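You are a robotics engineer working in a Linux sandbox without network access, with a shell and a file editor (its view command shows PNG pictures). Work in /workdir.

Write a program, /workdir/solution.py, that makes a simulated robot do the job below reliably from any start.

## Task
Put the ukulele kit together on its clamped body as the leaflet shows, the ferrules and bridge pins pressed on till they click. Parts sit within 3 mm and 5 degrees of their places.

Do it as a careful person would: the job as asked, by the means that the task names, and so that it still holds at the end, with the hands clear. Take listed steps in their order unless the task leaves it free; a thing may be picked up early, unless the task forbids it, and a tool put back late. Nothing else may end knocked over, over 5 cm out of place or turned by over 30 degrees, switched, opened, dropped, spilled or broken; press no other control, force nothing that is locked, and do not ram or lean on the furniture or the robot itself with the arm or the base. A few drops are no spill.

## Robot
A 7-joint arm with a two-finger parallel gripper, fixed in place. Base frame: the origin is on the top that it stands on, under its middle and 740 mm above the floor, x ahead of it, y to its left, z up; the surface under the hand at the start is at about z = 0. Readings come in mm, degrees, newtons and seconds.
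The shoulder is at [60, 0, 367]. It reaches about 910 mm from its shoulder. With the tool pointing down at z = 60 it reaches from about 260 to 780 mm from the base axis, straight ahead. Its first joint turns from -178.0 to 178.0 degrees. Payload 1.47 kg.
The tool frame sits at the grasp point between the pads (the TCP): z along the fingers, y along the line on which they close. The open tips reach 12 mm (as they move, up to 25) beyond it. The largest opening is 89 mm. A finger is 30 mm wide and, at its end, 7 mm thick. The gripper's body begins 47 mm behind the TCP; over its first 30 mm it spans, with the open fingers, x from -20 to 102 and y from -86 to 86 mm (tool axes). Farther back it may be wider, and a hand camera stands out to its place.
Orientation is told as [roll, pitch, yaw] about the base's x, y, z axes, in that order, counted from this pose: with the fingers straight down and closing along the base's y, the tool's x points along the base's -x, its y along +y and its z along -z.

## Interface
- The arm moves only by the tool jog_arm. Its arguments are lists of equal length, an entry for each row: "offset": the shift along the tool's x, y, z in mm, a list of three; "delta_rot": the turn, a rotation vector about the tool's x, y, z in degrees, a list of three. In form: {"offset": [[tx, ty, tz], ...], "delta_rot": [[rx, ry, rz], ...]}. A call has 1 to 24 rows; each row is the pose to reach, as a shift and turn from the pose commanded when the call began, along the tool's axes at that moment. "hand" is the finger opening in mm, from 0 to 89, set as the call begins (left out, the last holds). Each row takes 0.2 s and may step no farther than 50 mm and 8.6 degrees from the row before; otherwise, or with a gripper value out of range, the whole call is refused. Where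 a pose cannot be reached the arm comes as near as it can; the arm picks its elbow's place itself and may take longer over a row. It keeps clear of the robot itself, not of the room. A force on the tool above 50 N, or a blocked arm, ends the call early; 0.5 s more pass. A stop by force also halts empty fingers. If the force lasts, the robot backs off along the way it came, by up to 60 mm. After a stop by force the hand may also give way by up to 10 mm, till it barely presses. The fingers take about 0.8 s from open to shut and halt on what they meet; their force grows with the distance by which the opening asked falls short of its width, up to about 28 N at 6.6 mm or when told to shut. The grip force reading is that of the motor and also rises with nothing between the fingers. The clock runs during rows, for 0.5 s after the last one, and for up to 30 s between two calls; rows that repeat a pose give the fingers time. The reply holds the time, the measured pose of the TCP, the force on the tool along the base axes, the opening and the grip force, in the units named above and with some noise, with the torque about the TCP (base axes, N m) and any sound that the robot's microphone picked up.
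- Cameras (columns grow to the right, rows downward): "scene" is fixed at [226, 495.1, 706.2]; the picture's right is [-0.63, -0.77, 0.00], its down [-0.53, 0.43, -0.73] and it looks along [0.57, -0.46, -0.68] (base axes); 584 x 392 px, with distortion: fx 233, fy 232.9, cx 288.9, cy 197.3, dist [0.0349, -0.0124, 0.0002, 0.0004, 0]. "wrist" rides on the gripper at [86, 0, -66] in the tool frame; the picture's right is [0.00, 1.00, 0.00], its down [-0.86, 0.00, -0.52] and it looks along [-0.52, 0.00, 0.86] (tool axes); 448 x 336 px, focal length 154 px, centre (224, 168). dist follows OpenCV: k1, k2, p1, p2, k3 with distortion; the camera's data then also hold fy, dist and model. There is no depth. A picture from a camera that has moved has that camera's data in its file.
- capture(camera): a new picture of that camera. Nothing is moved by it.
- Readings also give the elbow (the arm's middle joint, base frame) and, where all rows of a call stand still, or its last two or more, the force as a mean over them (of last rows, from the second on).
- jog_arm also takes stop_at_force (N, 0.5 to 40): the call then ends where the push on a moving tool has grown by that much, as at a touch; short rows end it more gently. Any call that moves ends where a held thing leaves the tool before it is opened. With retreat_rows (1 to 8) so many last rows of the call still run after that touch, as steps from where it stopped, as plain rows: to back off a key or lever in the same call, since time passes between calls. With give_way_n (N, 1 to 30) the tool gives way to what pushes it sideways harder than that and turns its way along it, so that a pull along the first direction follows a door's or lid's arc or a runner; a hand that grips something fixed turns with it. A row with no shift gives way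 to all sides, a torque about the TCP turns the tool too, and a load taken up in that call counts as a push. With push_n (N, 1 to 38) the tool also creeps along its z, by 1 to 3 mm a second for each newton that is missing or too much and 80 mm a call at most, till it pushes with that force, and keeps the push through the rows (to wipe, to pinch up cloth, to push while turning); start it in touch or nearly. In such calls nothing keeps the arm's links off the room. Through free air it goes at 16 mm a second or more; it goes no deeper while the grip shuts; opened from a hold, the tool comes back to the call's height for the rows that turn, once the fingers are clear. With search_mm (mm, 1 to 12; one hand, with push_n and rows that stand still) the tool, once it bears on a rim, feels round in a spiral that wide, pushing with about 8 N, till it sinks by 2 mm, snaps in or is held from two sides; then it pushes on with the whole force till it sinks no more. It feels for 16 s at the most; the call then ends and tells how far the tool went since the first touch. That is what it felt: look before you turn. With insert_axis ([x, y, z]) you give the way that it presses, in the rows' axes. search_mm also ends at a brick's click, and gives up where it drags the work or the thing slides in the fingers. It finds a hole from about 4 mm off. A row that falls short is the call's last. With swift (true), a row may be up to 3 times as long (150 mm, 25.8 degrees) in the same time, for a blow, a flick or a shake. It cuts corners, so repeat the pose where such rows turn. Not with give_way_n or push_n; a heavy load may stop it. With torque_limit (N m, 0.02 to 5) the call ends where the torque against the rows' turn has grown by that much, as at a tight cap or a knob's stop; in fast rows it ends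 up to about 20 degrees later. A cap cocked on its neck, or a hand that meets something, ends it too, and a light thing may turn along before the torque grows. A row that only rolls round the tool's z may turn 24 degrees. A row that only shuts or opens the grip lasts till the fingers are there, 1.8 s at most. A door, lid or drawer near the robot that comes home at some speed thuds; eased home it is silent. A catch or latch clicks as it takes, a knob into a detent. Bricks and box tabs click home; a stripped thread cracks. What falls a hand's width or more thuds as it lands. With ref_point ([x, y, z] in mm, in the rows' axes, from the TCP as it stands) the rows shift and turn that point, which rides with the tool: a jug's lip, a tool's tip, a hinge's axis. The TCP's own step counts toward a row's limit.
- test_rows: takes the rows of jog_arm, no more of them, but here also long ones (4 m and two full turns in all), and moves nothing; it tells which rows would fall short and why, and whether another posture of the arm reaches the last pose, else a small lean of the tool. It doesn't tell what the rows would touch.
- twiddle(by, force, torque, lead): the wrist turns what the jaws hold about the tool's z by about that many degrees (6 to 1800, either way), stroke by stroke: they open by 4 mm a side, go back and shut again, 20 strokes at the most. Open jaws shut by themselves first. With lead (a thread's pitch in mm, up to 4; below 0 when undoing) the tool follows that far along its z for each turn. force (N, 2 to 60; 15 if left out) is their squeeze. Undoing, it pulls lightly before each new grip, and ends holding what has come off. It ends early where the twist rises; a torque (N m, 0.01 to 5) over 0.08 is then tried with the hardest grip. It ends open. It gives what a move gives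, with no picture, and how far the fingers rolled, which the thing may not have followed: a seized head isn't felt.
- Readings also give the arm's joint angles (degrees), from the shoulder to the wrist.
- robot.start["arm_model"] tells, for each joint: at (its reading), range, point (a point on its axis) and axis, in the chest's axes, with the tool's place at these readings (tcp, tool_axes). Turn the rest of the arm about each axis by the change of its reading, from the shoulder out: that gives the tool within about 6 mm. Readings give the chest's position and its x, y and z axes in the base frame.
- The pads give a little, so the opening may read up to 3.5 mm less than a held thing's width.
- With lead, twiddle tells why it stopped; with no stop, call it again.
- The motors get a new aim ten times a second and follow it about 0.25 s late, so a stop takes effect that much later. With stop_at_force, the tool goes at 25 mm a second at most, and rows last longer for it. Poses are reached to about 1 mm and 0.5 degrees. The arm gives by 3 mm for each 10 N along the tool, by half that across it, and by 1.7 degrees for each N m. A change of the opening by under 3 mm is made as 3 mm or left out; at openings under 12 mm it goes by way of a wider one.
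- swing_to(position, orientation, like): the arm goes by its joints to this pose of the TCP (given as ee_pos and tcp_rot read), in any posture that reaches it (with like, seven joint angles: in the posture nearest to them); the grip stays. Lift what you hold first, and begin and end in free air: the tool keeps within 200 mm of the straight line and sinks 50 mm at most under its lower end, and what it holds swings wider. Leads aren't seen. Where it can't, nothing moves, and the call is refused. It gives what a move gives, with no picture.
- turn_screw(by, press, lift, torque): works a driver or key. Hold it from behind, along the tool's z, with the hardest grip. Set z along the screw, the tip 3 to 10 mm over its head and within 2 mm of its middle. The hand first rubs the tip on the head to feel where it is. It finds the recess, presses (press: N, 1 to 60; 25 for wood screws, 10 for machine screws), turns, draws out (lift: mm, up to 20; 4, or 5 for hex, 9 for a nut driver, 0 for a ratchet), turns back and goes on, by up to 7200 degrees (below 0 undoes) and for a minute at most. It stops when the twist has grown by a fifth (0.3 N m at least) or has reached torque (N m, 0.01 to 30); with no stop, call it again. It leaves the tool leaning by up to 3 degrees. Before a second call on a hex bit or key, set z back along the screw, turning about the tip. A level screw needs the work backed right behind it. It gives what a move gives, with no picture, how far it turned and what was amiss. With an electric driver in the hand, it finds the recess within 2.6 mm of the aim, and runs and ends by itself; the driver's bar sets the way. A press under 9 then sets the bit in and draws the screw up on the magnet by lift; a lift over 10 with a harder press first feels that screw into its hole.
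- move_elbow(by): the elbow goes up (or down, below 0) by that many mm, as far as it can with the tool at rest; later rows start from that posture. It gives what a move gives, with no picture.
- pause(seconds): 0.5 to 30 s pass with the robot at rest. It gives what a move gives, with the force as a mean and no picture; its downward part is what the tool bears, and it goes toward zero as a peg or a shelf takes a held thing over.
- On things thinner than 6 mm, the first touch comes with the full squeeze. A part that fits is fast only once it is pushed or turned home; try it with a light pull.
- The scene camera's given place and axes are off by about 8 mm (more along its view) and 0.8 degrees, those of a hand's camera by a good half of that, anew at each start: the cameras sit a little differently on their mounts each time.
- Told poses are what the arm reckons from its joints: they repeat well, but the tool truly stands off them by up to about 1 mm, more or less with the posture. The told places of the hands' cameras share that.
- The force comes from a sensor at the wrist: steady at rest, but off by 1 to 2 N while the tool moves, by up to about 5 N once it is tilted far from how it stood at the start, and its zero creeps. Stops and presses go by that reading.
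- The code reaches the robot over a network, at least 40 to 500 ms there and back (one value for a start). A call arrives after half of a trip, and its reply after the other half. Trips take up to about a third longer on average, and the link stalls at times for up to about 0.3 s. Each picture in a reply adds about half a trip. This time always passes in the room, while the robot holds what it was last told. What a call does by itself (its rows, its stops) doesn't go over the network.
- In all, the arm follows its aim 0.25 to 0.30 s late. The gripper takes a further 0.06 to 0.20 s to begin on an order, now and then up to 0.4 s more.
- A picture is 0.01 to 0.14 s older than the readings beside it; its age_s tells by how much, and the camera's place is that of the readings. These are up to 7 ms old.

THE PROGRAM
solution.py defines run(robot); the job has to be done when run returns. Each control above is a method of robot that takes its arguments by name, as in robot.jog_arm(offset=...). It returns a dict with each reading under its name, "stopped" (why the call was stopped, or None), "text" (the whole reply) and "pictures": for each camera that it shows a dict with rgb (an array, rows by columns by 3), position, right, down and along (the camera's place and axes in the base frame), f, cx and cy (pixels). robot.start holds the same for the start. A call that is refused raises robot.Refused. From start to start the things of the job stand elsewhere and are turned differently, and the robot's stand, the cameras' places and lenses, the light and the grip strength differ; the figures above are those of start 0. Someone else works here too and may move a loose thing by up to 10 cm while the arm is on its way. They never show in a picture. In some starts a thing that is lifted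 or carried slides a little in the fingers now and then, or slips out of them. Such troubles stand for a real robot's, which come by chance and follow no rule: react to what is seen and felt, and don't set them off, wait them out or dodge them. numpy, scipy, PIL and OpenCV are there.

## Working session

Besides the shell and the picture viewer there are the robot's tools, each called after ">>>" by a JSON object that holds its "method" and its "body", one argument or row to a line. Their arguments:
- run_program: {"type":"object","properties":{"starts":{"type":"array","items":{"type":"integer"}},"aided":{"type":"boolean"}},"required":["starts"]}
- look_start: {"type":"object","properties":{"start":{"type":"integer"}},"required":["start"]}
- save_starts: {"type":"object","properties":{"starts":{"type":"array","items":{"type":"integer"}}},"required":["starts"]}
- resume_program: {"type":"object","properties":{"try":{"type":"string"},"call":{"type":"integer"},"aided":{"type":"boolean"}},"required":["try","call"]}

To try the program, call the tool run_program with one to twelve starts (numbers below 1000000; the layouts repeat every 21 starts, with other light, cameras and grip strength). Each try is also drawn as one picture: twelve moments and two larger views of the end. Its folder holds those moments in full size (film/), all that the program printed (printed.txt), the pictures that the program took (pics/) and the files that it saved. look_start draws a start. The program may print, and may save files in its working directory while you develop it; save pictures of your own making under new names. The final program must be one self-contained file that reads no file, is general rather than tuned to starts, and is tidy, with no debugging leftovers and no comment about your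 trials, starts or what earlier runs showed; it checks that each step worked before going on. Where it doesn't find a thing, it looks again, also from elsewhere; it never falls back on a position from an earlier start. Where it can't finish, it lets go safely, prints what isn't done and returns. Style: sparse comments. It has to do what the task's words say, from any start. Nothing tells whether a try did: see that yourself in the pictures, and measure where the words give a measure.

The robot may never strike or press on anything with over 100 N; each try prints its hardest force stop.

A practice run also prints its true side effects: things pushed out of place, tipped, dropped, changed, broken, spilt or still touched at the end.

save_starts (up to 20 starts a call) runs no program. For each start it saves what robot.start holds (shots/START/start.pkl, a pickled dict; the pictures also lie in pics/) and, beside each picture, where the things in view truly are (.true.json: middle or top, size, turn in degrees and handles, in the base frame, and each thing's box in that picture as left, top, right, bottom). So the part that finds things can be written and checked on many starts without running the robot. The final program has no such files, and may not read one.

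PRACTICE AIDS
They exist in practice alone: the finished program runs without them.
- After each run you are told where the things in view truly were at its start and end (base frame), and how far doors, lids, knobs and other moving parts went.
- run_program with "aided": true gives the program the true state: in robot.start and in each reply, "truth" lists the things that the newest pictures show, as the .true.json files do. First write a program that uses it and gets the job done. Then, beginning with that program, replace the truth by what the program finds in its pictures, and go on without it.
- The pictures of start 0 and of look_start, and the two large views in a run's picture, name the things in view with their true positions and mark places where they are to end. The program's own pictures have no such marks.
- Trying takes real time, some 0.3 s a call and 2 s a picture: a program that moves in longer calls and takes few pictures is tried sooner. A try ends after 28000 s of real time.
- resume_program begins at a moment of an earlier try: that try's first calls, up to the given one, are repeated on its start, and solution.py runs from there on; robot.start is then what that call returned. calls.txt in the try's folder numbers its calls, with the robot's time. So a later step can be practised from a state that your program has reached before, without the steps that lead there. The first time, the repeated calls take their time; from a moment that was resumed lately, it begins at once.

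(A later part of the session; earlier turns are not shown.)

```bash
cd /workdir; cat src/p6_job.py | head -420
```

```text
# ---------------------------------------------------------------- the job

LEANS, LOW_LEANS = range(-44, 53, 4), range(-44, 65, 4)
TRIAL_SHIFTS = [(0, 0), (-1.1, 0), (1.1, 0), (0, 1.1), (0, -1.1), (0, 0), (-2.2, 0), (2.2, 0), (-1.3, 1.5), (1.3, -1.5)]
NECK_SHIFTS = [(-0.5, 0), (-1, 0.6), (-1, -0.6), (-1.8, 0)]
ATTEMPTS, LIFT = 8, 20
Choice = namedtuple("Choice", "cost grip tool spin way")


def sideways(tool, x, y, z=0.0):
    """The tool pose shifted level along its own x and y, and up."""
    along_y = unit(tool[:3, 1] * (1, 1, 0))
    return at(*(x * np.cross(Z, along_y) + y * along_y + z * Z)) @ tool


def opening_for(grip):
    return min(89.0, max(grip.width + 10, 14))


def tools_for(grips, leans=LEANS):
    """(cost, grip, tool pose in the part's frame) for each way to apply the grips. A shallow bite slips off."""
    options = []
    for grip in grips:
        for lean in grip.leans[:1] if grip.leans else leans:
            tool, overhang = tool_for(grip, lean)
            if overhang <= (0.6 * grip.depth if grip.depth > 0 else 2.5):
                shallow = np.clip(overhang + 3.8 - grip.depth, 0, overhang) * (grip.depth > 0)
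                options.append((grip.cost + abs(lean) / 6 + 2 * shallow, grip, tool))
    return options


class Job(Bench):
    def __init__(self, robot):
        super().__init__(robot)
        self.done = set()
        self.held = self.pinch = None
        self.missed, self.barred = [], []

    def seat(self, step):
        return self.pose_of(step.base) @ step.seat

    # ------------------------------------------------------------ taking a part

    def choose(self, name, grips, seat=None, planned=()):
        """The way to take the part that best suits where it lies and, if given, its seat."""
        (part, pose), options = self.thing(name), []
        for cost, grip, tool in tools_for(grips, LOW_LEANS if seat is None else LEANS):
            placing = 0 if seat is None else strain(seat @ tool)
            for spin in range(0, 360, part.symmetry):
                pick = pose @ at(yaw=spin) @ tool
                total = cost + placing + strain(pick) + 0.5 * (spin == part.symmetry == 180)
                if total < np.inf and all(gap(pick, other)[0] > 12 or gap(pick, other)[1] > 6 for other in self.barred):
                    roll = abs(polar(pick)[3] - (180 if seat is None else polar(seat @ tool)[3]))
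                    again = sum(gap(pick, other)[0] < 15 and abs(pick[:3, 1] @ other[:3, 1]) > 0.8 for other in self.missed)
                    total += min(strain(sideways(pick, -60, 0, 30)), 2) / 4 + roll / 400 + 2 * again
                    options.append((total, grip, tool, spin))
        boxes, best = self.obstacles(name) + list(planned), Choice(np.inf, None, None, 0, Z)
        for total, grip, tool, spin in sorted(options, key=lambda option: option[0]):
            if total >= best.cost:
                break
            hand, pick = hand_cloud(opening_for(grip)), pose @ at(yaw=spin) @ tool
            slanted = name not in self.stock and pick[2, 2] > -0.87
            for way in [Z] + [pick[:3, 2] / pick[2, 2]] * int(slanted):
                ends = [at(*3 * way) @ pick, at(*LIFT * way) @ pick] + ([] if seat is None else [at(z=3) @ seat @ tool])
                if all(clearance(boxes, hand, end) > 1.2 for end in ends):
                    room = min(clearance(boxes, hand[hand[:, 2] < -25], end) for end in ends)
                    cost = total + 12 * ramp(room, 12, 3)
                    if room > 3 and cost < best.cost and self.arm.can_reach([pick, ends[1]], opening_for(grip)):
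                        best = Choice(cost, grip, tool, spin, way)
        if best.grip: note("choose", round(best[0], 2), tuple(best.grip), best.spin, polar(pose @ at(yaw=best.spin) @ best.tool).round(), seat is None or polar(seat @ best.tool).round(), "" if best.way is Z else "slant")  #DEV
        return best

    def peek(self, hover, x, y):
        """A picture from beside the hover pose."""
        shifts = itertools.product((1, 0.6, 0.3), (8, 40, 80), (1, -1) if y else (1,))
        options = [(k / 2, sideways(hover, x * share, y * side, rise)) for k, (share, rise, side) in enumerate(shifts)]
        return [self.arm.look()] if self.visit(options, 6) else []

    def sight(self, name, grip, tool, way):
        """Hovers over the part and measures it from close by."""
        anchor, views = HOLDER.name if name in self.stock else name, []
        for _ in range(3):
            part, pose = self.thing(name)
            hover, pinch = at(*(grip.depth + 14) * way) @ pose @ tool, apply(pose, (grip.x, grip.y, 0))
            if not views:
                eye = apply(hover, self.arm.mount[:3, 3]) - pinch
                views = self.peek(hover, -np.hypot(*eye[:2]) * (0.4 if length_of(part) > 150 else 0.9), 0)
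            try:
                self.travel(hover)
            except Unreachable:
                self.barred.append(pose @ tool)
                raise
            views.append(self.arm.look())
            model, before = self.where[anchor]
            fit = measure(model, self.screened(views, anchor), before, (4,) + FINE, apply(inv(before), pinch))
            note("source", fit.share, views[-1].contrast(model.edges, fit.pose, model.tone), fit.count, delta(before, fit.pose), fit.pose[:3, 3]); keep(name + "_src", views, source=fit.pose, item=pose)  #DEV
            stray = model.name in FALLEN
            if (fit.share < 0.4 or views[-1].contrast(model.edges, fit.pose, model.tone) < 0.1 if stray else
                    fit.share < 0.6 or support(model.edges, views[-1:], fit.pose) < 0.5):
                self.blanks.append(pinch)
                raise Moved(f"the {anchor} is not where it was")
            spin = wrap(yaw_of(before) - yaw_of(fit.pose)) if model.symmetry < 30 else 0
            if model is ROSETTE:
                spin = carving_angle(views[0], fit.pose)
            self.where[anchor] = model, fit.pose @ at(yaw=spin)
            if gap(self.pose_of(name), pose)[0] < 4:
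                break
        pose = self.pose_of(name)
        if name in self.stock:
            spread = (0.5, 0.5, 0.1, 0.1, 0.1, 0.01 if part.symmetry < 180 else 0.5)
            fit = refine(part.edges, self.screened(views, name), pose, spread)
            note("item", fit.share, fit.count, support(part.edges, views[-1:], fit.pose), delta(pose, fit.pose))  #DEV
            if fit.share < 0.5 or support(part.edges, views[-1:], fit.pose) < 0.4:
                self.forget(name, pose[:3, 3])
                raise Trouble(f"the {name} is not in the holder")
            pose = levelled(fit.pose)
        return pose

    def pick(self, name, choice):
        """Takes the part and lifts it."""
        arm, (_, grip, tool, spin, way) = self.arm, choice
        if grip is None:
            raise Unreachable(f"the {name} cannot be reached")
        known = self.stock if name in self.stock else self.where
        part, place = known[name]
        known[name] = part, place @ at(yaw=spin)
        arm.fingers(opening_for(grip))
        pose = self.sight(name, grip, tool, way)
        arm.settle(at(*(grip.depth + 5) * way) @ pose @ tool, within=0.5, hop=6)
        arm.nudge(pose @ tool, 2, stop_at_force=7)
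        if arm.pose[2, 3] > (pose @ tool)[2, 3] + 0.35 and not arm.reading["stopped"]:
            arm.nudge(pose @ tool, 0.5, stop_at_force=5)
        note("at", delta(pose @ tool, arm.pose), arm.force)  #DEV
        if gap(arm.pose, pose @ tool)[0] > 2.2:
            (self.missed if arm.reading["stopped"] else self.barred).append(pose @ tool)
            raise Moved(f"the fingers could not get down to the {name}")
        if part is FALLEN.get(part.name) and depth_of(part) - grip.depth < 1 and arm.touch(4, 2):
            note("floor", self.tip_level() + depth_of(part) - pose[2, 3], arm.force)  #DEV
            pose = at(*pose[:2, 3], self.tip_level() + depth_of(part), yaw_of(pose))
        arm.fingers(0)
        note("closed", arm.width, arm.reading["gripper_force"], arm.force)  #DEV
        if abs(arm.width - grip.width) > 2.5:
            self.missed.append(pose @ tool)
            self.blanks.append(apply(pose, (grip.x, grip.y, 0)))
            raise Moved(f"the fingers did not get hold of the {name}")
        held = inv(arm.pose) @ pose
        held[1, 3] -= apply(held, (grip.x, grip.y, 0))[1]
        self.forget(name, pose[:3, 3])
        self.lifted.add(name)
        self.pinch = apply(held, (grip.x, grip.y, -grip.depth / 2))
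        self.hold(part, held)
        arm.grasp = arm.width
        arm.shift(LIFT * way, 3)

    def hold(self, part, held):
        self.held, self.load = held, moved(held, part.boxes)

    def release(self):
        self.arm.grasp, self.held, self.load = None, None, []
        self.arm.fingers(min(89, max(self.arm.width + 8, 14)))
        self.arm.shift((0, 0, 18), 5)

    def put_down(self, name, part, lean=None):
        """Sets the held part on a free piece of the table. With a lean it is let go tilted, and tips over."""
        arm, boxes, points, options = self.arm, self.obstacles(), self.points(), []
        spots = apply(self.body, [(x, y, -60) for x in range(-480, 401, 30) for y in range(-180, 151, 30)])
        dx, dy, _ = (spots - SHOULDER).T
        costs = (120 / np.clip(box_distance(boxes, spots), 1, 120) + np.abs(np.hypot(dx, dy) - 480) / 120
                 + 2 * ramp(np.abs(np.degrees(np.arctan2(dy, dx))), 50, 80)
                 + np.linalg.norm(spots - arm.pose[:3, 3], axis=1) / 600
                 + sum(np.linalg.norm(spots - before, axis=1) < 70 for before in self.trail[name]) / 2)
        attitude = inv(self.held) if lean is None else turn(Y * lean) @ DOWN @ at(*-self.pinch)
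        regrips = [self.held @ tool_for(grip, *(grip.leans or [0])[:1])[0] for grip in part.grips[:2] if lean is None]
        for k, yaw in itertools.product(np.argsort(costs)[:30], ALL_ROUND):
            tool = at(*spots[k], yaw) @ attitude
            tool[2, 3] += 14 - apply(tool, points)[:, 2].min()
            if box_distance(boxes, apply(tool, [-170 * Z, -247 * Z])).min() > 90:
                options.append((costs[k] + sum(min(strain(tool @ regrip), 3) for regrip in regrips), tool))
        if not self.visit(options, 10):
            raise Trouble(f"there is no room to set the {name} down")
        arm.shift((0, 0, -6), 3, stop_at_force=4)
        arm.touch(18)
        arm.shift((0, 0, 0.5))
        pose = arm.pose @ self.held
        note("put down", polar(arm.pose).round(), pose[:3, 3])  #DEV
        self.trail[name].append(apply(pose, middle_of(part)))
        self.release()

    def ways_out(self, name):
        """Level shifts that bring the part clear of what stands round it or props it up, the best first."""
        (part, pose), boxes, ways = self.thing(name), self.obstacles(name), []
        shape = apply(pose, sorted(cloud(part.boxes, 10), key=lambda point: point[0]))
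        floor = shape[:, 2].min()
        if floor < 25 and box_distance(boxes, shape * (1, 1, 0) + 3 * Z).max() > 0:
            floor = 0
        around = [b for b in boxes if top_of(b) > floor + 2]
        walls = [Box(b.pose, b.half + 999 * Z * (b.pose[2, 2] > 0.99)) for b in around]
        low = np.array([2 * b.pose[2, 3] - top_of(b) < shape[:, 2].max() + 2 for b in around])
        distances = np.arange(0, max(101, 1.2 * length_of(part)), 10)
        for heading in np.r_[yaw_of(self.body) + np.arange(0, 360, 15), yaw_of(pose) + np.arange(0, 360, 90)]:
            shifts = np.outer(distances, at(yaw=heading)[:3, 0])
            ends = self.centre_of(name) * (1, 1, 0) + shifts
            gaps = np.array([[box_distance([b], shape + shift) for b in walls] for shift in shifts])
            rubs = (low * (np.minimum(gaps[0].min(1), 1) - gaps.min(2))).max(1).clip(0) / (4.5 + length_of(part) / 30)
            blocked = rubs > 1
            if floor > 25:
                blocked[1:] |= box_distance(boxes, ends[1:] + (floor - 5) * Z) > -2
            # Of a long part, it is enough that one stretch comes free.
            room = np.max([stretch.min((1, 2)) for stretch in np.array_split(gaps, 1 + length_of(part) // 100, 2)], 0)
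            awkward = np.abs(np.hypot(*(ends - SHOULDER)[:, :2].T) - 450) / 15
            costs = 10 * distances / distances[-1] + 15 * np.maximum.accumulate(rubs) - np.minimum(room, 25) + awkward
            costs[np.maximum.accumulate(blocked)] = np.inf
            if costs[2] < np.inf:
                ways.append((costs[2:].min(), shifts[2 + costs[2:].argmin()]))
        return [shift for _, shift in sorted(ways, key=lambda way: way[0])]

    def drag(self, name):
        """Draws a part that cannot be gripped into the open, with the fingertips on its top."""
        arm, (part, pose) = self.arm, self.thing(name)
        self.blanks.append(self.centre_of(name))
        self.missed = []
        arm.fingers(0)
        boxes, hand, middle = self.obstacles(name), hand_cloud(0), middle_of(part)
        spots = apply(pose, [middle, *(middle + 0.6 * (np.r_[corner, 0] - middle) for corner in part.outline[:4])])
        taps = [(min(k, 1) + abs(lean) / 20, at(*spot) @ tool_for(Grip(0, 0, 0, yaw, 0, 14 * np.sign(lean)), lean)[0])
                for (k, spot), yaw, lean in itertools.product(enumerate(spots), range(0, 360, 20), (0, 10, -10, 25, -25, 45, 60))]
        taps = [(cost + strain(tool), tool) for cost, tool in taps
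                if strain(tool) < np.inf and clearance(boxes, hand, at(z=0.5) @ tool) > 0.8]
        for shift in self.ways_out(name)[:8]:
            way = np.linspace(shift, 0, int(np.linalg.norm(shift) / 20) + 1, endpoint=False)
            if self.visit([(cost, at(z=14) @ tool) for cost, tool in taps if strain(at(*shift) @ tool) < np.inf
                           and all(clearance(boxes, hand, at(*part_way + 0.5 * Z) @ tool) > 0.8 for part_way in way)], 0.5):
                break
        else:
            raise Unreachable(f"the {name} cannot be reached")
        note("drag", shift, polar(arm.aim).round(), pose[:3, 3])  #DEV
        arm.settle(at(z=-6) @ arm.aim, (0, 0, 25), 0.6, 6)
        arm.wait()
        free = arm.force
        expected = arm.pose[2, 3] - 8
        if arm.touch(16, 2) and abs(arm.pose[2, 3] - expected) < 2.5:
            self.blanks.pop()
        note("touched", arm.pose[2, 3] - expected)  #DEV
        arm.slide(shift, free)
        self.forget(name, self.centre_of(name) + shift)
        self.lifted.add(name)
        arm.shift((0, 0, 25), 5)

    def stand_on_rim(self, name, part):
        """Stands the held part at the soundboard's edge, where the leaning fingers have room below it."""
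        arm = self.arm
        self.hold(part, self.held @ side_lie(part))
        below = depth_of(part) + apply(inv(self.held), (-15, 0, tip_depth(arm.width)))[2]
        inset = below / np.tan(np.radians(tilt_of(self.held @ DOWN))) - np.max(part.outline, 0)[0] - 1.5
        places = self.body @ np.array(body_rims()) @ at(-inset, 0, depth_of(part))
        hovers = [self.above(place, 22) for place in places]
        others, points = self.obstacles("body"), self.points()
        if not self.visit([(strain(at(z=-22) @ hover), hover) for hover in hovers
                           if clearance(others, points, at(z=-22) @ hover) > 5], 3):
            raise Trouble(f"there is no room to stand the {name} up")
        arm.settle(at(z=-18) @ arm.aim, self.held[:3, 3], 0.4)
        keep("fold1" + part.name, [arm.look()], held=self.held)  #DEV
        arm.touch(9, 2)
        pose = levelled(arm.pose @ self.held)
        note("stand", inset, polar(arm.pose).round(), pose[2, 3] - places[0][2, 3], arm.force)  #DEV
        self.release()
        self.where[name] = part, at(*pose[:2, 3], places[0][2, 3], yaw_of(pose))

    def swing_path(self, lean):
        """The tool's poses, in the frame of the soundboard's edge, that turn the held pin upright."""
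        stages = [(angle, lean) for angle in np.arange(lean, 90.1, 7.5)]
        stages += [(90, less) for less in np.arange(lean - 7.5, -0.1, -7.5)]
        grasp = inv(self.held @ at(*PIN_PIVOT))
        path = [at(yaw=180) @ at(*-apply(turn(Y * angle), PIN_CONTACT) - 6 * Z) @ turn(Y * lean) @ grasp
                for angle, lean in stages]
        return path + [at(-1) @ path[-1]]

    def swing_upright(self):
        """Bears the held pin against the side of the clamped body, so that it turns between the pads."""
        arm, pivot = self.arm, self.held @ at(*PIN_PIVOT)
        others, points = self.obstacles("body"), self.points()
        for lean in (45, 37.5, 30):
            path = self.swing_path(lean)
            hover = at(2.5, 0, 14) @ path[0]
            rims = [(max(strain(rim @ pose) for pose in path[::3]), rim) for rim in self.body @ np.array(body_rims())]
            if self.visit([(cost, rim @ hover) for cost, rim in rims if cost < np.inf
                           and all(clearance(others, points, rim @ pose) > 5 for pose in path[::3])], 3):
                break
        else:
            raise Trouble("there is no room to turn the pin upright")
        rim = arm.aim @ inv(hover)
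        arm.settle(rim @ hover, hop=5)
        arm.nudge(rim @ at(2.5) @ path[0], 2)
        note("fold", lean, polar(arm.pose).round(), arm.reading["joint angles"], arm.force, rim[:3, 0])  #DEV
        arm.force_along([rim @ pose for pose in path])
        self.hold(PIN, pivot @ turn(Y * 90) @ at(*-PIN_PIVOT) @ side_lie(PIN))
        self.pinch = pivot[:3, 3]
        arm.line(rim @ at(5) @ path[-1], 2)
        arm.shift((0, 0, 22), 4)
        arm.shift(-9 * rim[:3, 0])

    def stands_in_hand(self, step):
        """Whether the swung pin has come upright. If so, reckons its yaw so that the hand has room at its seat."""
        before = self.held
        if self.in_hand(step.part, self.arm.look(), np.arange(-90, 26, 5)) < 0.55 or gap(before, self.held)[1] > 28:
            return False
        boxes, hand, options = self.obstacles(), hand_cloud(self.arm.width + 8), []
        for yaw in range(0, 360, 15):
            tool = at(z=3) @ self.seat(step) @ inv(self.held @ at(yaw=yaw))
            options.append((strain(tool) + 3 * ramp(clearance(boxes, hand, tool), 2.5, 0), yaw))
        self.hold(step.part, self.held @ at(yaw=min(options)[1]))
        return True

    def find(self, step):
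        self.arm.fingers(89)
        if step.name in self.lifted and LEAFLET.name not in self.where:
            self.find_leaflet()
        if step.name in self.stock:
            self.find_large(HOLDER)
        elif step.part.name in FALLEN or step.name in self.lifted:
            self.find_stray(step.name, step.part)
        else:
            self.find_large(step.part)

    def fetch(self, step, search):
        """Gets the part into the hand, held as its seat needs it."""
        name, part = step.name, step.part
        search = search or name not in self.stock or HOLDER.name not in self.where
        for count in range(9):
            if search:
                self.find(step)
            lie, search, aside = self.thing(name)[0], True, False
            choice = self.choose(name, lie.grips, self.seat(step) if lie is part else None)
            if choice.cost > (1e3 if count else 8):
                spare = self.choose(name, any_grips(lie))
                if spare.cost + 4 < choice.cost:
                    choice, aside = spare, True
            if name in self.where and (choice.grip is None or len(self.missed) > 1):
                self.drag(name)
                continue
            self.pick(name, choice)
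            if aside:
                self.put_down(name, lie)
            elif lie is part:
                return
            elif part is NUT or part is SADDLE:
                self.stand_on_rim(name, part)
                search = False
            elif choice.grip.leans:
                self.put_down(name, lie, choice.grip.leans[1])
            else:
                self.swing_upright()
                if self.stands_in_hand(step):
                    return
                self.put_down(name, part)
        raise Trouble(f"the {name} could not be taken the right way up")

    # ------------------------------------------------------------ putting it in

    def sight_frame(self):
        """A frame at the pinch, with z along the camera's line of sight and y along the pads' travel."""
        sight = self.pinch - self.arm.mount[:3, 3]
        return at(*self.pinch) @ turn(Y * np.degrees(np.arctan2(sight[0], sight[2])))

    def in_hand(self, part, view, swings=()):
        """Measures how the part has slid along the pads. A small one shows that only across the line of sight."""
        frame, length, swung = self.sight_frame(), length_of(part), len(swings) > 0
        shaded = part.edges[~part.edges["rim"]] if part is NUT or part is SADDLE else part.edges
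        group, start, view.blockers = placed(inv(frame) @ self.held, shaded), view.tool @ frame, view.hand
        spread = ((0.8, 0.3, 0.02, 0.3, 4 if swung else 0.7, 0.3) if length < 60 else
                  (0.5, 0.5, 0.5, 0.6, 0.7, 0.6) if length < 150 else (0.6, 0.5, 0.6, 0.7, 1.5, 0.7))
        fit = refine(group, [view], start, spread)
        if fit.share < 0.8 or swung:
            slides = itertools.product(np.arange(-5, 5.1, 1 if length < 150 else 1.25),
                                       (0,) if length < 60 else np.arange(-5, 5.1, 2.5),
                                       swings if swung else np.arange(-10, 10.1, 2 if length > 150 else 5) if length > 60 else (0,))
            guesses = [(np.linalg.norm([x, z, swing / 4]), start @ at(x, 0, z) @ turn(Y * swing)) for x, z, swing in slides]
            guesses.sort(key=lambda g: g[0] / 100 - support(group, [view], g[1], 1.1))
            for _, guess in guesses[:3]:
                other = refine(group, [view], guess, spread)
                if other.share > max(fit.share + (0.2 if length < 30 and not swung else 0.08), 0.6):
                    fit = other
        note("in hand", fit.share, fit.count, delta(start, fit.pose)); keep(part.name + "_hand", [view], before=self.held, pinch=self.pinch)  #DEV
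        # Edges behind the part can draw the fit away from it; then less of its tone lies within the outline.
        strayed = view.contrast(group, fit.pose, part.tone) < view.contrast(group, start, part.tone) - 0.12
        needed = max(0.45, min(support(group, [view], start) + 0.2, 0.8) * (part is PIN and not swung))
        if strayed: note("  strayed")  #DEV
        if fit.share > needed and not strayed:
            self.hold(part, frame @ inv(start) @ fit.pose @ inv(frame) @ self.held)
            if part is ROSETTE:
                self.hold(part, self.held @ at(yaw=carving_angle(view, view.tool @ self.held)))
        return fit.share

    def above(self, seat, height):
        return at(z=height) @ seat @ inv(self.held)

    def proud(self, seat):
        return (self.arm.pose @ self.held)[2, 3] - seat[2, 3]

    def aim_at_seat(self, step):
        """Hovers over the seat and measures it and the held part in the same picture."""
        views = self.peek(self.above(self.seat(step), step.entry + 12), *step.peek)
        if views:
            self.in_hand(step.part, views[0])
        self.travel(self.above(self.seat(step), step.entry + 12))
        views.append(self.arm.look())
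        if self.in_hand(step.part, views[-1]) < 0.45 and length_of(step.part) > 60:
            raise Trouble(f"the {step.name} has shifted too far in the fingers")
        base, spread, pivot = self.pose_of(step.base), (1.5, 1.5, 0.7, 0.1, 0.1, 0.3), step.seat[:3, 3]
        fit = refine(step.socket, self.screened(views, step.base), base, spread, pivot=pivot)
        if fit.share < 0.72:
            fit = max([fit] + [refine(step.socket, views, base @ at(x, y), spread, pivot=pivot) for x, y in disc(2.5, 6)[1:]],
                      key=lambda other: other.share)
        note("socket", fit.share, fit.count, fit.doubt[:3], delta(base @ step.seat, fit.pose @ step.seat)); keep(step.name + "_sock", views, held=self.held, base=fit.pose)  #DEV
        return (fit.pose if fit.share > 0.55 else base) @ step.seat

    def gauge(self, step, seat):
        """Touches the part down beside its socket, to feel the slide that the camera cannot see."""
```

```bash
cd /workdir; sed -n 420,680p src/p6_job.py
```

```text
        """Touches the part down beside its socket, to feel the slide that the camera cannot see."""
        arm, start = self.arm, self.above(seat, step.entry + 5)
        aside = (sideways(start, *step.rim) - start)[:3, 3]
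        arm.line(at(*aside * np.sign(aside @ seat[:3, 0] + 0.01)) @ start, 4)
        if not arm.touch(11, 2.5):
            raise Trouble(f"the {step.name} is not held as it should be")
        error = self.proud(seat) - step.entry
        note("gauge", error, arm.force)  #DEV
        up, sight, noise = arm.pose[2, :3], self.sight_frame()[:3, 2], np.clip(error, -0.6, 0.8)
        self.hold(step.part, at(*-noise * up - (error - noise) * sight / (up @ sight)) @ self.held)
        arm.shift((0, 0, 6), 3)

    def lower(self, step, seat):
        """Lowers the part in stages, yielding to side forces; False if it does not go in."""
        arm = self.arm
        arm.wait()
        free, clicks = arm.force, arm.clicks
        left, aside, stalls = step.entry + 2.5, seat[:3, 3] - (arm.pose @ self.held)[:3, 3], 0
        for stage in range(14):
            goal = seat.copy()
            goal[:3, 3] = (arm.pose @ self.held)[:3, 3] + (*aside[:2], -min(8, left + 4))
            arm.nudge(goal @ inv(self.held), 0.8, stop_at_force=3 if step.clicks or not stage else 8)
            arm.wait()
            if length_of(step.part) > 150:
                self.in_hand(step.part, arm.look())
            before, left = left, self.proud(seat)
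            note("down", delta(seat, arm.pose @ self.held), (arm.force - free) @ seat[:3, :3])  #DEV
            stalls += 2 if step.part is NECK and left > step.entry - 1.2 else before - left < 1
            if left < 1.4 or stalls == 2 or (arm.force - free)[2] > 16 or step.clicks and before - left < 6.5:
                break
            force = (arm.force - free) * (1, 1, 0)
            aside = np.clip(force / 6, -0.5, 0.5) * (np.linalg.norm(force) > 0.6)
        if step.clicks and left > 1.4:
            travel = arm.push(6 if step.part is PIN else 9, free)
            if step.part is PIN and (travel > 0.7 or self.proud(seat) < step.loose) and arm.clicks == clicks:
                arm.push(19, free)
        astray = np.hypot(*(arm.pose @ self.held - seat)[:2, 3]) > 2.6
        return self.proud(seat) < step.loose and not astray or arm.clicks > clicks

    def trial_seats(self, part, seat):
        """The places to try in turn. Each miss tips the neck or the rosette in the fingers, so they get few."""
        if part is NECK:
            return [seat @ at(x, y) for x, y in NECK_SHIFTS]
        return [sideways(self.above(seat, 0), x - 0.5 * (part is FERRULE), y) @ self.held
                for x, y in TRIAL_SHIFTS[:3 if part is ROSETTE else None]]

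    def insert(self, step):
        arm, seat = self.arm, self.aim_at_seat(step)
        if step.rim:
            self.gauge(step, seat)
        for target in self.trial_seats(step.part, seat):
            arm.settle(self.above(target, step.entry + 2.5), self.held[:3, 3])
            note("settled", delta(seat, target)[:2], delta(at(z=step.entry + 2.5) @ seat, arm.pose @ self.held))  #DEV
            if self.lower(step, target):
                self.release()
                self.where[step.name] = step.part, seat
                return
            arm.shift((0, 0, step.entry + 8 - self.proud(seat)), 2)
            self.in_hand(step.part, arm.look())
        raise Trouble(f"the {step.name} would not go in")

    def press(self, step, clicks):
        """Pushes the part home with the fingertips, and checks its height."""
        arm, seat = self.arm, self.pose_of(step.name)
        arm.fingers(step.presses[0].width)
        hover = at(z=10) @ seat
        if not self.visit([(cost * 1.5, hover @ tool) for cost, _, tool in tools_for(step.presses)], 0.3):
            raise Trouble(f"the {step.name} cannot be pressed")
        arm.settle(arm.aim, (0, 0, 25), 0.35 if step.clicks else 1, 5)
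        arm.wait()
        free = arm.force
        arm.touch(14)
        for force in (30, 38) if step.clicks else (6, 22):
            arm.push(force, free)
            height = self.tip_level() - seat[2, 3] + step.presses[0].depth
            note("press", force, arm.width, height)  #DEV
            if (arm.clicks > clicks or height < -3) if step.clicks else height < 1.5:
                break
        if step.part is FERRULE:
            arm.fingers(16)
        arm.shift((0, 0, 45), 9)
        if step.clicks and arm.clicks == clicks:
            raise Trouble(f"the {step.name} did not click")
        if not step.clicks and not -3.5 < height < 2:
            raise Trouble(f"the {step.name} does not sit flush")

    def tip_level(self):
        return apply(self.arm.pose, [(x, 0, tip_depth(self.arm.width)) for x in (15, -15)])[:, 2].min()

    def in_place(self, step, views):
        """Whether the views show the part in its seat; if so, notes just where."""
        part, seat = step.part, self.seat(step)
        spread = (1, 1, 0.3, 0.1, 0.1, 0.01 if part.symmetry < 180 else 0.5)
        fit = max((refine(part.edges, self.screened(views, step.name), at(z=rise) @ seat, spread)
                   for rise in ((0, 3, 6) if part is PIN else (0,))), key=lambda other: other.share)
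        spin = carving_angle(views[-1], fit.pose) if part is ROSETTE else 0
        note("in place", step.name, fit.share, fit.count, delta(seat, fit.pose), spin); keep(step.name + "_done", views, seat=seat)  #DEV
        if fit.share < 0.55:
            return False
        fits = np.hypot(*(fit.pose - seat)[:2, 3]) < 2.3 and abs(spin + wrap(yaw_of(fit.pose) - yaw_of(seat))) < 3.5
        yaw = yaw_of(seat if part is NECK else fit.pose) + spin
        self.where[step.name] = part, seat if step.clicks and fits else at(*fit.pose[:3, 3], yaw)
        return fits

    def inspect(self, step):
        self.arm.fingers(89)
        views = self.look_round(apply(self.seat(step), middle_of(step.part)), 150 + length_of(step.part) / 3, 2)
        return bool(views) and (self.in_place(step, views) or self.in_place(step, views[:1]))

    def free_hand(self, step):
        """After a mishap: sets down what is still held, and draws the hand back."""
        arm = self.arm
        for _ in range(2):
            if arm.grasp:
                try:
                    arm.shift((0, 0, step.entry + 15), 4)
                    self.put_down(step.name, step.part)
                except Trouble as trouble:
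                    note("free hand:", trouble)  #DEV
                    continue
        if arm.grasp:
            arm.touch(arm.pose[2, 3])
        if self.held is not None:
            self.trail[step.name].append(apply(arm.pose @ self.held, middle_of(step.part)))
        self.release()

    def secure(self, step, clicks):
        """Presses the seated part home and checks it."""
        if not (step.clicks and self.arm.clicks > clicks):
            self.press(step, clicks)
        if not step.clicks:
            self.arm.wait()
            if not (self.in_place(step, [self.arm.look()]) or self.inspect(step)):
                raise Trouble(f"the {step.name} is not in its place")
            if (self.pose_of(step.name) - self.seat(step))[2, 3] > 1.4:
                raise Trouble(f"the {step.name} stands proud")
        if step.name in ("neck", "ferrule 4"):
            self.true_up()

    def true_up(self):
        """The neck has some play in its dovetail. Measures where the head lies, and draws it into line."""
        arm, seat, head = self.arm, self.body @ NECK_SEAT, np.array([-243, 0, HEAD_TOP])
        for count in range(3):
            arm.fingers(89)
            views = self.screened(self.overlook(apply(seat, head), 150), NECK.name)
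            fits = [refine(HEAD, views, seat @ at(y=y), (1.5, 2, 0.7, 0.1, 0.1, 0.5), pivot=head)
                    for y in (0, -3, 3, -6, 6) if views]
            fit = max(fits, key=lambda other: other.share, default=None)
            if fit is None or fit.share < 0.6:
                return
            aside = apply(inv(seat) @ fit.pose, head)[1]
            note("head", fit.share, fit.count, delta(seat @ at(*head), fit.pose @ at(*head)), truth_neck(seat))  #DEV
            self.where[NECK.name] = NECK, seat @ at(yaw=np.degrees(aside / head[0]))
            if abs(aside) < 1.2 or count == 2:
                return
            arm.fingers(50)
            hover = at(z=24) @ seat @ at(y=-0.6 * aside * count)
            if self.visit([(cost, hover @ tool) for cost, _, tool in tools_for(NECK_PINCH)], 5):
                arm.settle(at(z=-24) @ arm.aim)
                arm.fingers(0)
                self.release()

    def near_seat(self, step):
        places = [self.centre_of(step.name)] if step.name in self.where else self.trail[step.name][-1:]
        return any(np.linalg.norm(place - apply(self.seat(step), middle_of(step.part))) < 50 for place in places)

    def take_out(self, step):
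        self.pick(step.name, self.choose(step.name, step.part.grips))
        self.arm.shift((0, 0, step.entry), 3)
        self.put_down(step.name, step.part)

    def fit_part(self, step):
        """Fits one part. After a mishap it looks where the part is now, and goes on from there."""
        clicks, troubles, presses = self.arm.clicks, [], 0
        self.missed, self.barred, self.blanks = [], [], []
        while len(troubles) < ATTEMPTS and sum(isinstance(trouble, Missing) for trouble in troubles) < 3:
            try:
                seated = bool(troubles) and self.near_seat(step) and self.inspect(step)
                if seated and presses == 2:
                    self.take_out(step)
                if not seated or presses == 2:
                    presses = 0
                    self.fetch(step, search=bool(troubles) and isinstance(troubles[-1], (Moved, Unreachable)))
                    self.insert(step)
                presses += 1
                return self.secure(step, clicks)
            except Trouble as trouble:
                note("TROUBLE", trouble); print(step.name, "-", trouble)  #DEV
                troubles.append(trouble)
                self.free_hand(step)
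        raise troubles[-1]

    def prepare(self, steps):
        self.arm.shift((0, 0, max(0, 330 - self.arm.pose[2, 3])))
        self.find_body()
        self.calibrate()
        self.survey([NECK, FRETBOARD, BRIDGE, ROSETTE, HOLDER])
        for name, boxes in RESTS.items():
            if name in self.where:
                self.fixtures = self.fixtures + moved(self.pose_of(name), boxes)
        slots = {name: iter(poses) for name, poses in IN_HOLDER.items()}
        self.stock = {step.name: (step.part, next(slots[step.part.name])) for step in steps if step.part.name in slots}

    def make_room(self, steps):
        """Moves those large parts aside that the growing ukulele would shut in."""
        seats, planned = {"body": self.body}, []
        for step in steps:
            name, grips = step.name, any_grips(step.part)
            later = self.choose(name, grips, planned=planned) if planned and name in self.where else None
            if later and later.cost > 15 and (now := self.choose(name, grips)).cost + 6 < later.cost:
                try:
                    self.pick(name, now)
                    self.put_down(name, step.part)
                except Trouble as trouble:
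                    note("TROUBLE", trouble)  #DEV
                    self.free_hand(step)
                with contextlib.suppress(Trouble):
                    self.find(step)
            seats[name] = seats[step.base] @ step.seat
            planned += moved(seats[name], grown(step.part.boxes, 1))

    def assemble(self, steps):
        for step in steps:
            if ONLY and step.name not in ONLY: continue  #DEV
            note("=====", step.name, self.arm.reading["time_s"]); DEV.update(step=step.name, job=self)  #DEV
            self.fit_part(step)
            self.done.add(step.name)

    def check_over(self, steps):
        """Looks once more at the loose parts that nothing covers, and fits again what has shifted."""
        if ONLY: return  #DEV
        note("=====", "check", self.arm.reading["time_s"])  #DEV
        bases = {step.base for step in steps}
        shifted = [step for step in steps if not step.clicks and step.name not in bases and not self.inspect(step)]
        self.done -= {step.name for step in shifted}
        self.assemble(shifted)
        self.true_up()

    def withdraw(self):
        self.arm.fingers(89)
        self.arm.shift((0, 0, max(0, 260 - self.arm.pose[2, 3])))


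def run(robot):
    job, steps = Job(robot), leaflet()
    try:
        job.prepare(steps)
        note("=====", "room", job.arm.reading["time_s"])  #DEV
        job.make_room(steps)
        job.assemble(steps)
        job.check_over(steps)
    except Trouble as trouble:
        print(f"Stopped: {trouble}.")
    with contextlib.suppress(Trouble):
        job.withdraw()
    undone = [step.name for step in steps if step.name not in job.done]
    print(f"Not done: {', '.join(undone)}." if undone else "The ukulele is put together.")
```

```bash
cd /workdir; cat src/p5_job.py
```

```text
# ---------------------------------------------------------------- the bench

# Behind the jig stand the leaflet, leaning back, a mug and the wall.
LEAFLET_ROOM = [box((-440, 178), (0, 200), (-20, 300), at(0, 175, -66) @ turn(X * -27))]
BACKDROP = [box((370, 520), (280, 430), (-66, 34)), box((-1000, 1000), (430, 600), (-66, 1200))]
SURVEY_SPOTS = [(270, 40), (-120, -50), (-400, -30), (80, -170), (-280, -210), (-560, -90), (420, -120), (0, 130)]


class Bench:
    """Knows where things are, and looks for them."""

    def __init__(self, robot):
        self.robot = robot
        self.arm = Arm(robot)
        self.where = {}
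        self.stock = {}
        self.trail = defaultdict(list)
        self.hunches = defaultdict(list)
        self.blanks = []
        self.lifted = set()
        self.fixtures = KEEP_OUT
        self.load = []

    @property
    def body(self):
        return self.pose_of("body")

    def thing(self, name):
        """The part as it lies, and its pose."""
        if name in self.stock:
            part, slot = self.stock[name]
            return part, self.pose_of(HOLDER.name) @ slot
        return self.where[name]

    def pose_of(self, name):
        return self.thing(name)[1]

    def forget(self, name, place):
        self.where.pop(name, None)
        self.stock.pop(name, None)
        self.trail[name].append(place)

    def known(self, without=None):
        return [name for name in [*self.where, *(self.stock if HOLDER.name in self.where else ())] if name != without]

    def boxes_of(self, name):
        part, pose = self.thing(name)
        return moved(pose, part.boxes)

    def centre_of(self, name):
        part, pose = self.thing(name)
        return apply(pose, middle_of(part))

    def solids(self, without=None):
        return [b for name in self.known(without) for b in self.boxes_of(name)]

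    def obstacles(self, without=None):
        unmeasured = "body" in self.where and LEAFLET.name not in self.where
        return self.solids(without) + self.fixtures + (moved(self.body, LEAFLET_ROOM) if unmeasured else [])

    def points(self):
        hand = hand_cloud(self.arm.width)
        return np.r_[hand, cloud(self.load)] if self.load else hand

    def travel(self, goal):
        self.arm.travel(goal, self.obstacles(), self.points())

    def lookalikes(self, name):
        return [b for other in self.known(name) if self.thing(other)[0].tone in ("bone", "brass") for b in self.boxes_of(other)]

    def screened(self, views, name, margin=0.0):
        """The views, told what may hide the named thing."""
        halos = grown(self.lookalikes(name), margin) if margin else []
        for view in views:
            load = moved(view.tool, grown(self.load, 2)) if view.hand else []
            view.blockers = view.hand + load + self.solids(name) + halos + OWN_BOXES
        return views

    def visit(self, options, room=10.0):
        """Goes to the cheapest of the (cost, tool pose) options that is clear and within reach."""
        here, boxes, points = self.arm.here(), self.obstacles(), self.points()
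        ranked = sorted(((cost + strain(pose) + abs(polar(pose)[3] - here[3]) / 200, k)
                         for k, (cost, pose) in enumerate(options)))
        clear = (options[k][1] for cost, k in ranked if cost < np.inf and clearance(boxes, points, options[k][1]) > room)
        poses = []
        for pose in itertools.islice(clear, 12):
            poses.append(pose)
            if self.try_travel(pose):
                return True
        if poses:
            self.arm.unwind()
        return any(self.try_travel(pose) for pose in poses)

    def try_travel(self, goal):
        try:
            if self.arm.can_follow(self.arm.route(goal, self.obstacles(), self.points())):
                self.travel(goal)
                return True
        except Unreachable:
            note("  unreachable", polar(goal).round())  #DEV
        return False

    def overlook(self, target, distance, earlier=(), pitch=12):
        """A picture of the target from about that far, and from another side than the earlier ones."""
        options, mount = [], self.arm.mount
        screens = OWN_BOXES + (moved(self.body, BODY.boxes) if "body" in self.where else [])
        around = target + 6 * Z + np.pad(disc(distance / 8, 6), ((0, 0), (0, 1)))
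        for yaw, lean in itertools.product(range(0, 360, 20), (25, 12, 0, -15, -30)):
            tool = at(yaw=yaw) @ turn(Y * lean) @ DOWN
            tool[:3, 3] = target - apply(tool @ mount, distance * unit(np.array([0, -0.25, 1])))
            eye = apply(tool, mount[:3, 3])
            alike = sum(np.exp(-np.sum((eye - view.pose[:3, 3]) ** 2) / (0.6 * distance) ** 2) for view in earlier)
            options.append((abs(lean - pitch) / 15 + 6 * hidden_by(screens, eye, around).mean() + 4 * alike, tool))
        return [self.arm.look()] if self.visit(options, min(25, distance / 12)) else []

    def look_round(self, target, distance, count):
        views = []
        for _ in range(count):
            views += self.overlook(target, distance, views)
        return views

    def find_body(self):
        views = [View(self.robot.start["pictures"]["scene"])]
        for spot in ((330, 0), (300, -350), (300, 350), None):
            for _, pose in candidates(BODY, views, at(350, 0, BODY.lies_at), (500, 850), cell=3, count=3, margin=12):
                fit = refine(BODY.edges, views, pose, (10, 10, 5, 0.5, 0.5, 5))
                if fit.share > 0.7 and fit.count > 100:
                    self.note_body(at(*fit.pose[:2, 3], BODY.lies_at, yaw_of(fit.pose)))
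                    return
            if spot:
                views = (self.overlook(np.array([*spot, 0.0]), 480)
                         or [View(self.robot.capture(camera="scene")["pictures"]["scene"])])
        raise Trouble("the ukulele's body was not found")

    def note_body(self, pose):
        self.where["body"] = BODY, pose
        self.fixtures = KEEP_OUT + moved(pose, JIG + BACKDROP)

    def calibrate(self):
        """Measures how the hand camera sits on its mount, from views of the body all round."""
        middle = polar(self.body @ at(40, 0, 125) @ DOWN)
        middle[1] = np.clip(middle[1], 250, 620)
        rolls = [(50, 0), (115, 25), (180, 0), (180, -25), (245, 25), (310, 0)]
        views = []
        for roll, pitch in rolls[::1 if self.arm.here()[3] < 180 else -1]:
            options = [(k, at(z=rise) @ unpolar([*middle[:3], roll + aside, 0, pitch * share]))
                       for k, (share, rise, aside) in enumerate(itertools.product((1, 0.5), (0, 40), (0, -20, 20)))]
            if self.visit(options, 15):
                views.append(self.arm.look())
        if len(views) < 3:
            raise Trouble("the body could not be seen from enough sides")
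        rough = self.body
        for view in self.screened(views, "body"):
            _, guess = candidates(BODY, [view], self.body, (200, 140), count=1)[0]
            fit = refine(BODY.edges, [view], guess, (8, 8, 5, 0.5, 0.5, 3), WIDE)
            if fit.share > 0.7:
                rough = at(*fit.pose[:2, 3], BODY.lies_at, yaw_of(fit.pose))
                break
        fit = refine(BODY.edges, views, rough, (8, 8, 0.6, 0.15, 0.15, 3), (12, 10) + WIDE, calibrate=True)
        if fit.share < 0.7:
            raise Trouble("the hand camera could not be calibrated")
        self.note_body(levelled(fit.pose))
        self.arm.correction = fit.correction
        note("calibrated", fit.share, delta(np.eye(4), fit.correction), fit.pose[:3, 3], yaw_of(fit.pose))  #DEV

    def find_leaflet(self):
        """Measures where the leaflet stands, since what is dropped may roll up to its foot."""
        views = self.look_round(apply(self.body, (-130, 190, -65)), 330, 2)
        frame = self.body @ at(-130, 215, -BODY.lies_at)
        for _, pose in candidates(LEAFLET, views, frame, (380, 110), cell=4, count=3, margin=20) if views else ():
            facing = at(0, 15, 0, 180 * (pose[:3, 1] @ frame[:3, 1] < 0)) @ at(y=-15)
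            fit = refine(LEAFLET.edges, self.screened(views, LEAFLET.name), pose @ facing, (15, 15, 0.5, 0.3, 0.1, 5), (12,) + WIDE)
            note("leaflet", fit.share, fit.count, delta(self.body, fit.pose)); keep("leaflet", views, body=self.body)  #DEV
            if fit.share > 0.8 and fit.count > 60 and gap(fit.pose, frame)[1] < 20:
                self.where[LEAFLET.name] = LEAFLET, fit.pose
                return

    def fit_large(self, part, views, guess, reaches):
        """(lie, fit) of a large part. Once it has been lifted, it may lie face down."""
        overturns = part.name in self.lifted & FACE_DOWN.keys() and part is not ON_EDGE
        fits = [(lie, measure(lie, views, guess, reaches, middle_of(part)))
                for lie in [part] + ([FACE_DOWN[part.name]] if overturns else [])]
        return max(fits, key=lambda option: option[1].count * (option[1].share - 0.5 - self.afloat(*option) / 8))

    def afloat(self, lie, fit):
        """By how much more than the fit's doubt the part would hover above what is under it."""
        return max(clearance(self.obstacles(lie.name), cloud(lie.boxes), fit.pose) - 2, 0)

    def leads(self, part, views, centre, half, height):
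        """(merit, pose) for the places in that region of the views where the large part seems to lie."""
        middle, found, stray = middle_of(part), [], part.name in self.lifted
        frame, count = at(*centre[:2], height, yaw_of(self.body)), 10 if stray and length_of(part) < 100 else 4
        look = part._replace(tone="carving") if part is ROSETTE and height > BODY.lies_at else part
        rough = candidates(look, self.screened(views, part.name), frame, half, count=count)
        for score, pose in rough + ([carving_lead(views, frame, half)] if stray and part is ROSETTE else []):
            seeing = [v for v in views if v.sees(apply(pose, part.edges["point"])).mean() > 0.4]
            seeing = sorted(seeing, key=lambda v: -np.linalg.norm(v.pose[:3, 3] - pose[:3, 3]))
            if score < 0.2 or not seeing or box_distance(KEEP_OUT, apply(pose, [middle]))[0] < 0:
                continue
            guesses = [pose @ at(*middle, flip) @ at(*(slide * X - middle))
                       for flip in (0, 180) for slide in ((0, -4, 4) if part is FRETBOARD else (0,))]
            fit = max((self.fit_large(part, seeing[-1 - stray:], guess, (5, 4) + FINE)[1]
                       for guess in guesses), key=lambda other: other.share)
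            if fit.share > (0.45 if stray else 0.6):
                found.append((score + fit.share, fit.pose @ at(yaw=carving_angle(seeing[-1], fit.pose) if part is ROSETTE else 0)))
        return found

    def spot(self, part, views, centre, half, heights):
        """Looks for a large part in that region of the views. Notes where it is, or a hunch if in doubt."""
        found = [lead for height in heights for lead in self.leads(part, views, centre, half, height)]
        merit, pose = max(found, key=lambda lead: lead[0], default=(0, None))
        note("spot", part.name, merit and (round(merit, 2), pose[:3, 3], round(yaw_of(pose)), round(tilt_of(pose))))  #DEV
        if merit > 1.3:
            self.where[part.name] = part, pose
        elif found:
            self.hunches[part.name].append((merit, pose))
        return merit > 1.3

    def follow_hunch(self, part):
        """Takes a closer look at the latest hunch, unless it has had one."""
        places = [apply(pose, middle_of(part)) for _, pose in self.hunches[part.name]]
        fresh = len(distinct(places, 60)) > len(distinct(places[:-1], 60))
        return fresh and self.look_near(part, places[-1], part.lies_at)

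    def survey(self, parts):
        """Looks over the table, from more places while something is missing."""
        views, centre = [], apply(self.body, (-80, 0, 0))
        for count, (x, y) in enumerate(SURVEY_SPOTS):
            views += self.overlook(apply(self.body, (x, y, -65)), 360)
            if count >= 2:
                parts = [part for part in parts if not self.spot(part, views, centre, (640, 400), [part.lies_at])
                         and not self.follow_hunch(part)]
                if not parts:
                    return True
        return False

    def look_near(self, part, centre, height):
        """Looks for a large part round the centre, at that height or on the bare table."""
        distance, views = 230 + length_of(part) / 5, []
        for further, heights in ((0, [height]), (0, {height, depth_of(part)}), (90, {height, depth_of(part)})):
            views += self.overlook(centre, distance + further, views)
            if views and self.spot(part, views, centre, (140 + further,) * 2, heights):
                return True
        return False

    def find_large(self, part):
        """Looks for a large part of the kit where it was last, and then all over."""
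        name = part.name
        self.hunches[name] = []
        if name in self.where and self.look_near(part, self.centre_of(name), self.pose_of(name)[2, 3]):
            return
        if self.survey([part]) and self.look_near(part, self.centre_of(name), part.lies_at):
            return
        hunches = [(merit - 0.15 * self.blanks_at(apply(pose, middle_of(part)), 40), pose)
                   for merit, pose in self.hunches[name]]
        merit, pose = max(hunches, key=lambda hunch: hunch[0], default=(0, None))
        if merit < 0.9:
            raise Missing(f"the {name} was not found")
        self.where[name] = part, pose

    def blanks_at(self, place, within):
        return sum(np.linalg.norm(place - blank) < within for blank in self.blanks)

    def sightings(self, name, part, views, centre, half):
        """Free places where something small of the part's tone lies, the clearest and nearest first."""
        boxes, found, levels = self.obstacles(name), [], {0: []}
        for b in sorted((b for b in boxes if min(b.half[:2]) > 14 and b.pose[2, 2] > 0.99 and top_of(b) < 78), key=top_of):
            levels.setdefault(top_of(b) if top_of(b) > max(levels) + 2.5 else max(levels), []).append(b)
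        self.screened(views, name, 2)
        for level, height in itertools.product(levels, (4,) if part is FERRULE else (4, min(14, depth_of(part) - 1))):
            score = specks(part.tone, views, at(*centre[:2], level + height), (half, half)) - (height > 4) * 0.05
            rows, columns = np.nonzero((score > 0.1) & (score == cv2.dilate(score, np.ones((7, 7)))))
            places = np.c_[centre[0] - half + 2 * columns, centre[1] - half + 2 * rows, level + 4 + 0 * rows]
            borne = box_distance(levels[level], places - 5 * Z) < 1 if level else True
            borne &= np.linalg.norm(places - self.body[:3, 3], axis=1) > 24
            possible = borne & (box_distance(boxes + grown(self.lookalikes(name), 1.5), places) > 1.2)
            merit = score[rows, columns] - np.linalg.norm(places[:, :2] - centre[:2], axis=1) / 2000
            found += zip(merit[possible], places[possible])
        return distinct([place for _, place in sorted(found, key=lambda f: -f[0])], 6)

    def ways_to_lie(self, part, views, place):
        """Yields (lie, rough pose) for each way that the small part can lie at the place."""
        for slot in IN_HOLDER[part.name] if HOLDER.name in self.where else ():
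            pose = self.pose_of(HOLDER.name) @ slot
            if np.hypot(*(pose[:2, 3] - place[:2])) < 6 + length_of(part) / 2:
                yield part, pose
        for lie in [part] + [lies[part.name] for lies in (FALLEN, UPSIDE_DOWN) if part.name in lies]:
            middle, frame = lie.boxes[0].pose[:3, 3] * (1, 1, 0), at(*place[:2], place[2] - 4 + depth_of(lie))
            if length_of(part) > 30:
                lower = at(z=-depth_of(lie) / 2)
                start = inv(lower) @ candidates(lie, views, lower @ frame, (40, 40), 1, 1, 5)[0][1]
                yield from ((lie, start @ at(*middle, yaw) @ at(*-middle)) for yaw in (0, -6, 6))
            else:
                yield from ((lie, frame @ at(yaw=yaw) @ at(*-middle)) for yaw in range(0, lie.symmetry, 20))

    def make_out(self, name, part, views, place):
        """Fits the small part at the place: (merit, (lie, pose)) of the best way for it to lie."""
        best, others = (0, None), self.lookalikes(name)
        for _ in range(2):
            start = place
            for lie, guess in self.ways_to_lie(part, views, start):
                middle = lie.boxes[0].pose[:3, 3]
                fit = refine(lie.edges, views, guess, LEVEL, (4,) + FINE, middle * (1, 1, 0))
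                centre = apply(fit.pose, middle)
                contrasts = np.array([view.contrast(lie.edges, fit.pose, lie.tone) for view in views])
                if (contrasts > 0.18).sum() > 1 and box_distance(others, centre[None])[0] > 2:
                    merit = (fit.share + fit.close + np.nanmean(contrasts)) / 3 - 0.04 * self.blanks_at(centre, 12)
                    if DEV.get("verbose"): note("      ", lie is part, lie is UPSIDE_DOWN.get(part.name), round(yaw_of(fit.pose)), round(merit, 2), round(fit.share, 2), round(fit.close, 2), contrasts)  #DEV
                    if merit > best[0]:
                        best, place = (merit, (lie, levelled(fit.pose))), np.r_[centre[:2], place[2]]
            if not 0.4 < best[0] < 0.72 or np.linalg.norm(place - start) < 1.5:
                break
        note("make out", place, best[0], best[1] and (best[1][0] is part, best[1][0] is UPSIDE_DOWN.get(part.name), best[1][1][:3, 3], round(yaw_of(best[1][1]))), truth_near(place)); keep("small" + part.name, views, place=start, truth=truth_near(place))  #DEV
        return best

    def regions(self, name):
        """Yields the (centre, distance) to look from for a stray part: along its trail first, and then all over."""
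        trail = distinct([place * (1, 1, 0) for place in self.trail[name][::-1]], 120)[:2]
        spots = sorted((apply(self.body, (x, y, -65)) for x, y in SURVEY_SPOTS), key=lambda s: np.linalg.norm(s - trail[0]))
        yield from itertools.product(trail, (220, 300))
        if DEV.get("short"): return  #DEV
        yield from itertools.product(spots, (300,))

    def small_finds(self, name, part):
        """Yields (merit, (lie, pose)) for each likely place in turn, and None between the regions."""
        tried, last = [], self.trail[name][-1]
        for centre, distance in itertools.chain([(last, 0)] * int(last[2] < 21), self.regions(name)):
            views = self.look_round(centre, distance, 2) if distance else []
            places = self.sightings(name, part, views, centre, 0.8 * distance) if views else [last * (1, 1, 0) + 4 * Z]
            note("sightings", centre, np.array(places[:5]).round().tolist()); keep("wide" + name, views, centre=centre, boxes=[tuple(b) for b in self.obstacles(name)], where={k: (v[0].name, v[1]) for k, v in self.where.items()}, stock={k: (v[0].name, v[1]) for k, v in self.stock.items()})  #DEV
            for place in places[:5]:
                if all(np.linalg.norm(place - other) > 14 for other in tried):
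                    tried.append(place)
                    views = self.look_round(place, 140, 3)
                    for near in self.sightings(name, part, views, place, 24)[:3] if views else ():
                        yield self.make_out(name, part, views, near)
            yield None

    def large_finds(self, name, part):
        """The same for a large part, which may lie on anything and lean on it."""
        tried, middle = [], middle_of(part)
        for centre, distance in self.regions(name):
            views = self.look_round(centre, distance + 10 + length_of(part) / 5, 2)
            keep("large" + name, views, centre=centre)  #DEV
            leads = [(merit - np.linalg.norm(apply(pose, middle)[:2] - centre[:2]) / 800, lie, pose)
                     for lie in [part] + [ON_EDGE] * (part is BRIDGE) for level in (0, 11, 67) if views
                     for merit, pose in self.leads(lie, views, centre, (0.7 * distance,) * 2, level + depth_of(lie))]
            for merit, lie, pose in sorted(leads, key=lambda lead: -lead[0])[:4]:
                place = apply(pose, middle)
                if all(lie is not other or np.linalg.norm(place - before) > 12 for other, before in tried):
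                    tried.append((lie, place))
                    views = self.screened(self.look_round(place, 120 + length_of(part) / 4, 2), name)
                    if views:
                        lie, fit = self.fit_large(lie, views, pose, (6, 4) + FINE)
                        note("face", round(merit, 2), lie is part, lie is ON_EDGE, fit.share, fit.count, fit.pose[:3, 3], round(yaw_of(fit.pose)), tilt_of(fit.pose)); keep("face" + part.name, views, pose=fit.pose)  #DEV
                        if lie is ROSETTE:
                            fit = fit._replace(pose=fit.pose @ at(yaw=carving_angle(views[-1], fit.pose)))
                        shown = min(1, 2 * fit.count / len(lie.edges))
                        yield fit.share * shown - 0.05 - 0.04 * self.blanks_at(place, 40), (lie, fit.pose)
            yield None

    def find_stray(self, name, part):
        """Searches for a part that has left its place, and is content with less the longer it takes."""
        if name in self.where:
            self.forget(name, self.centre_of(name))
        best, wanted = (0.5, None), 0.68
        for find in (self.small_finds if part.name in FALLEN else self.large_finds)(name, part):
            best = max(best, find or best, key=lambda option: option[0])
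            if best[1] and best[0] > wanted:
                break
            wanted -= 0.05 * (find is None)
        if best[1] is None:
            raise Missing(f"the {name} was not found")
        self.where[name] = best[1]
```

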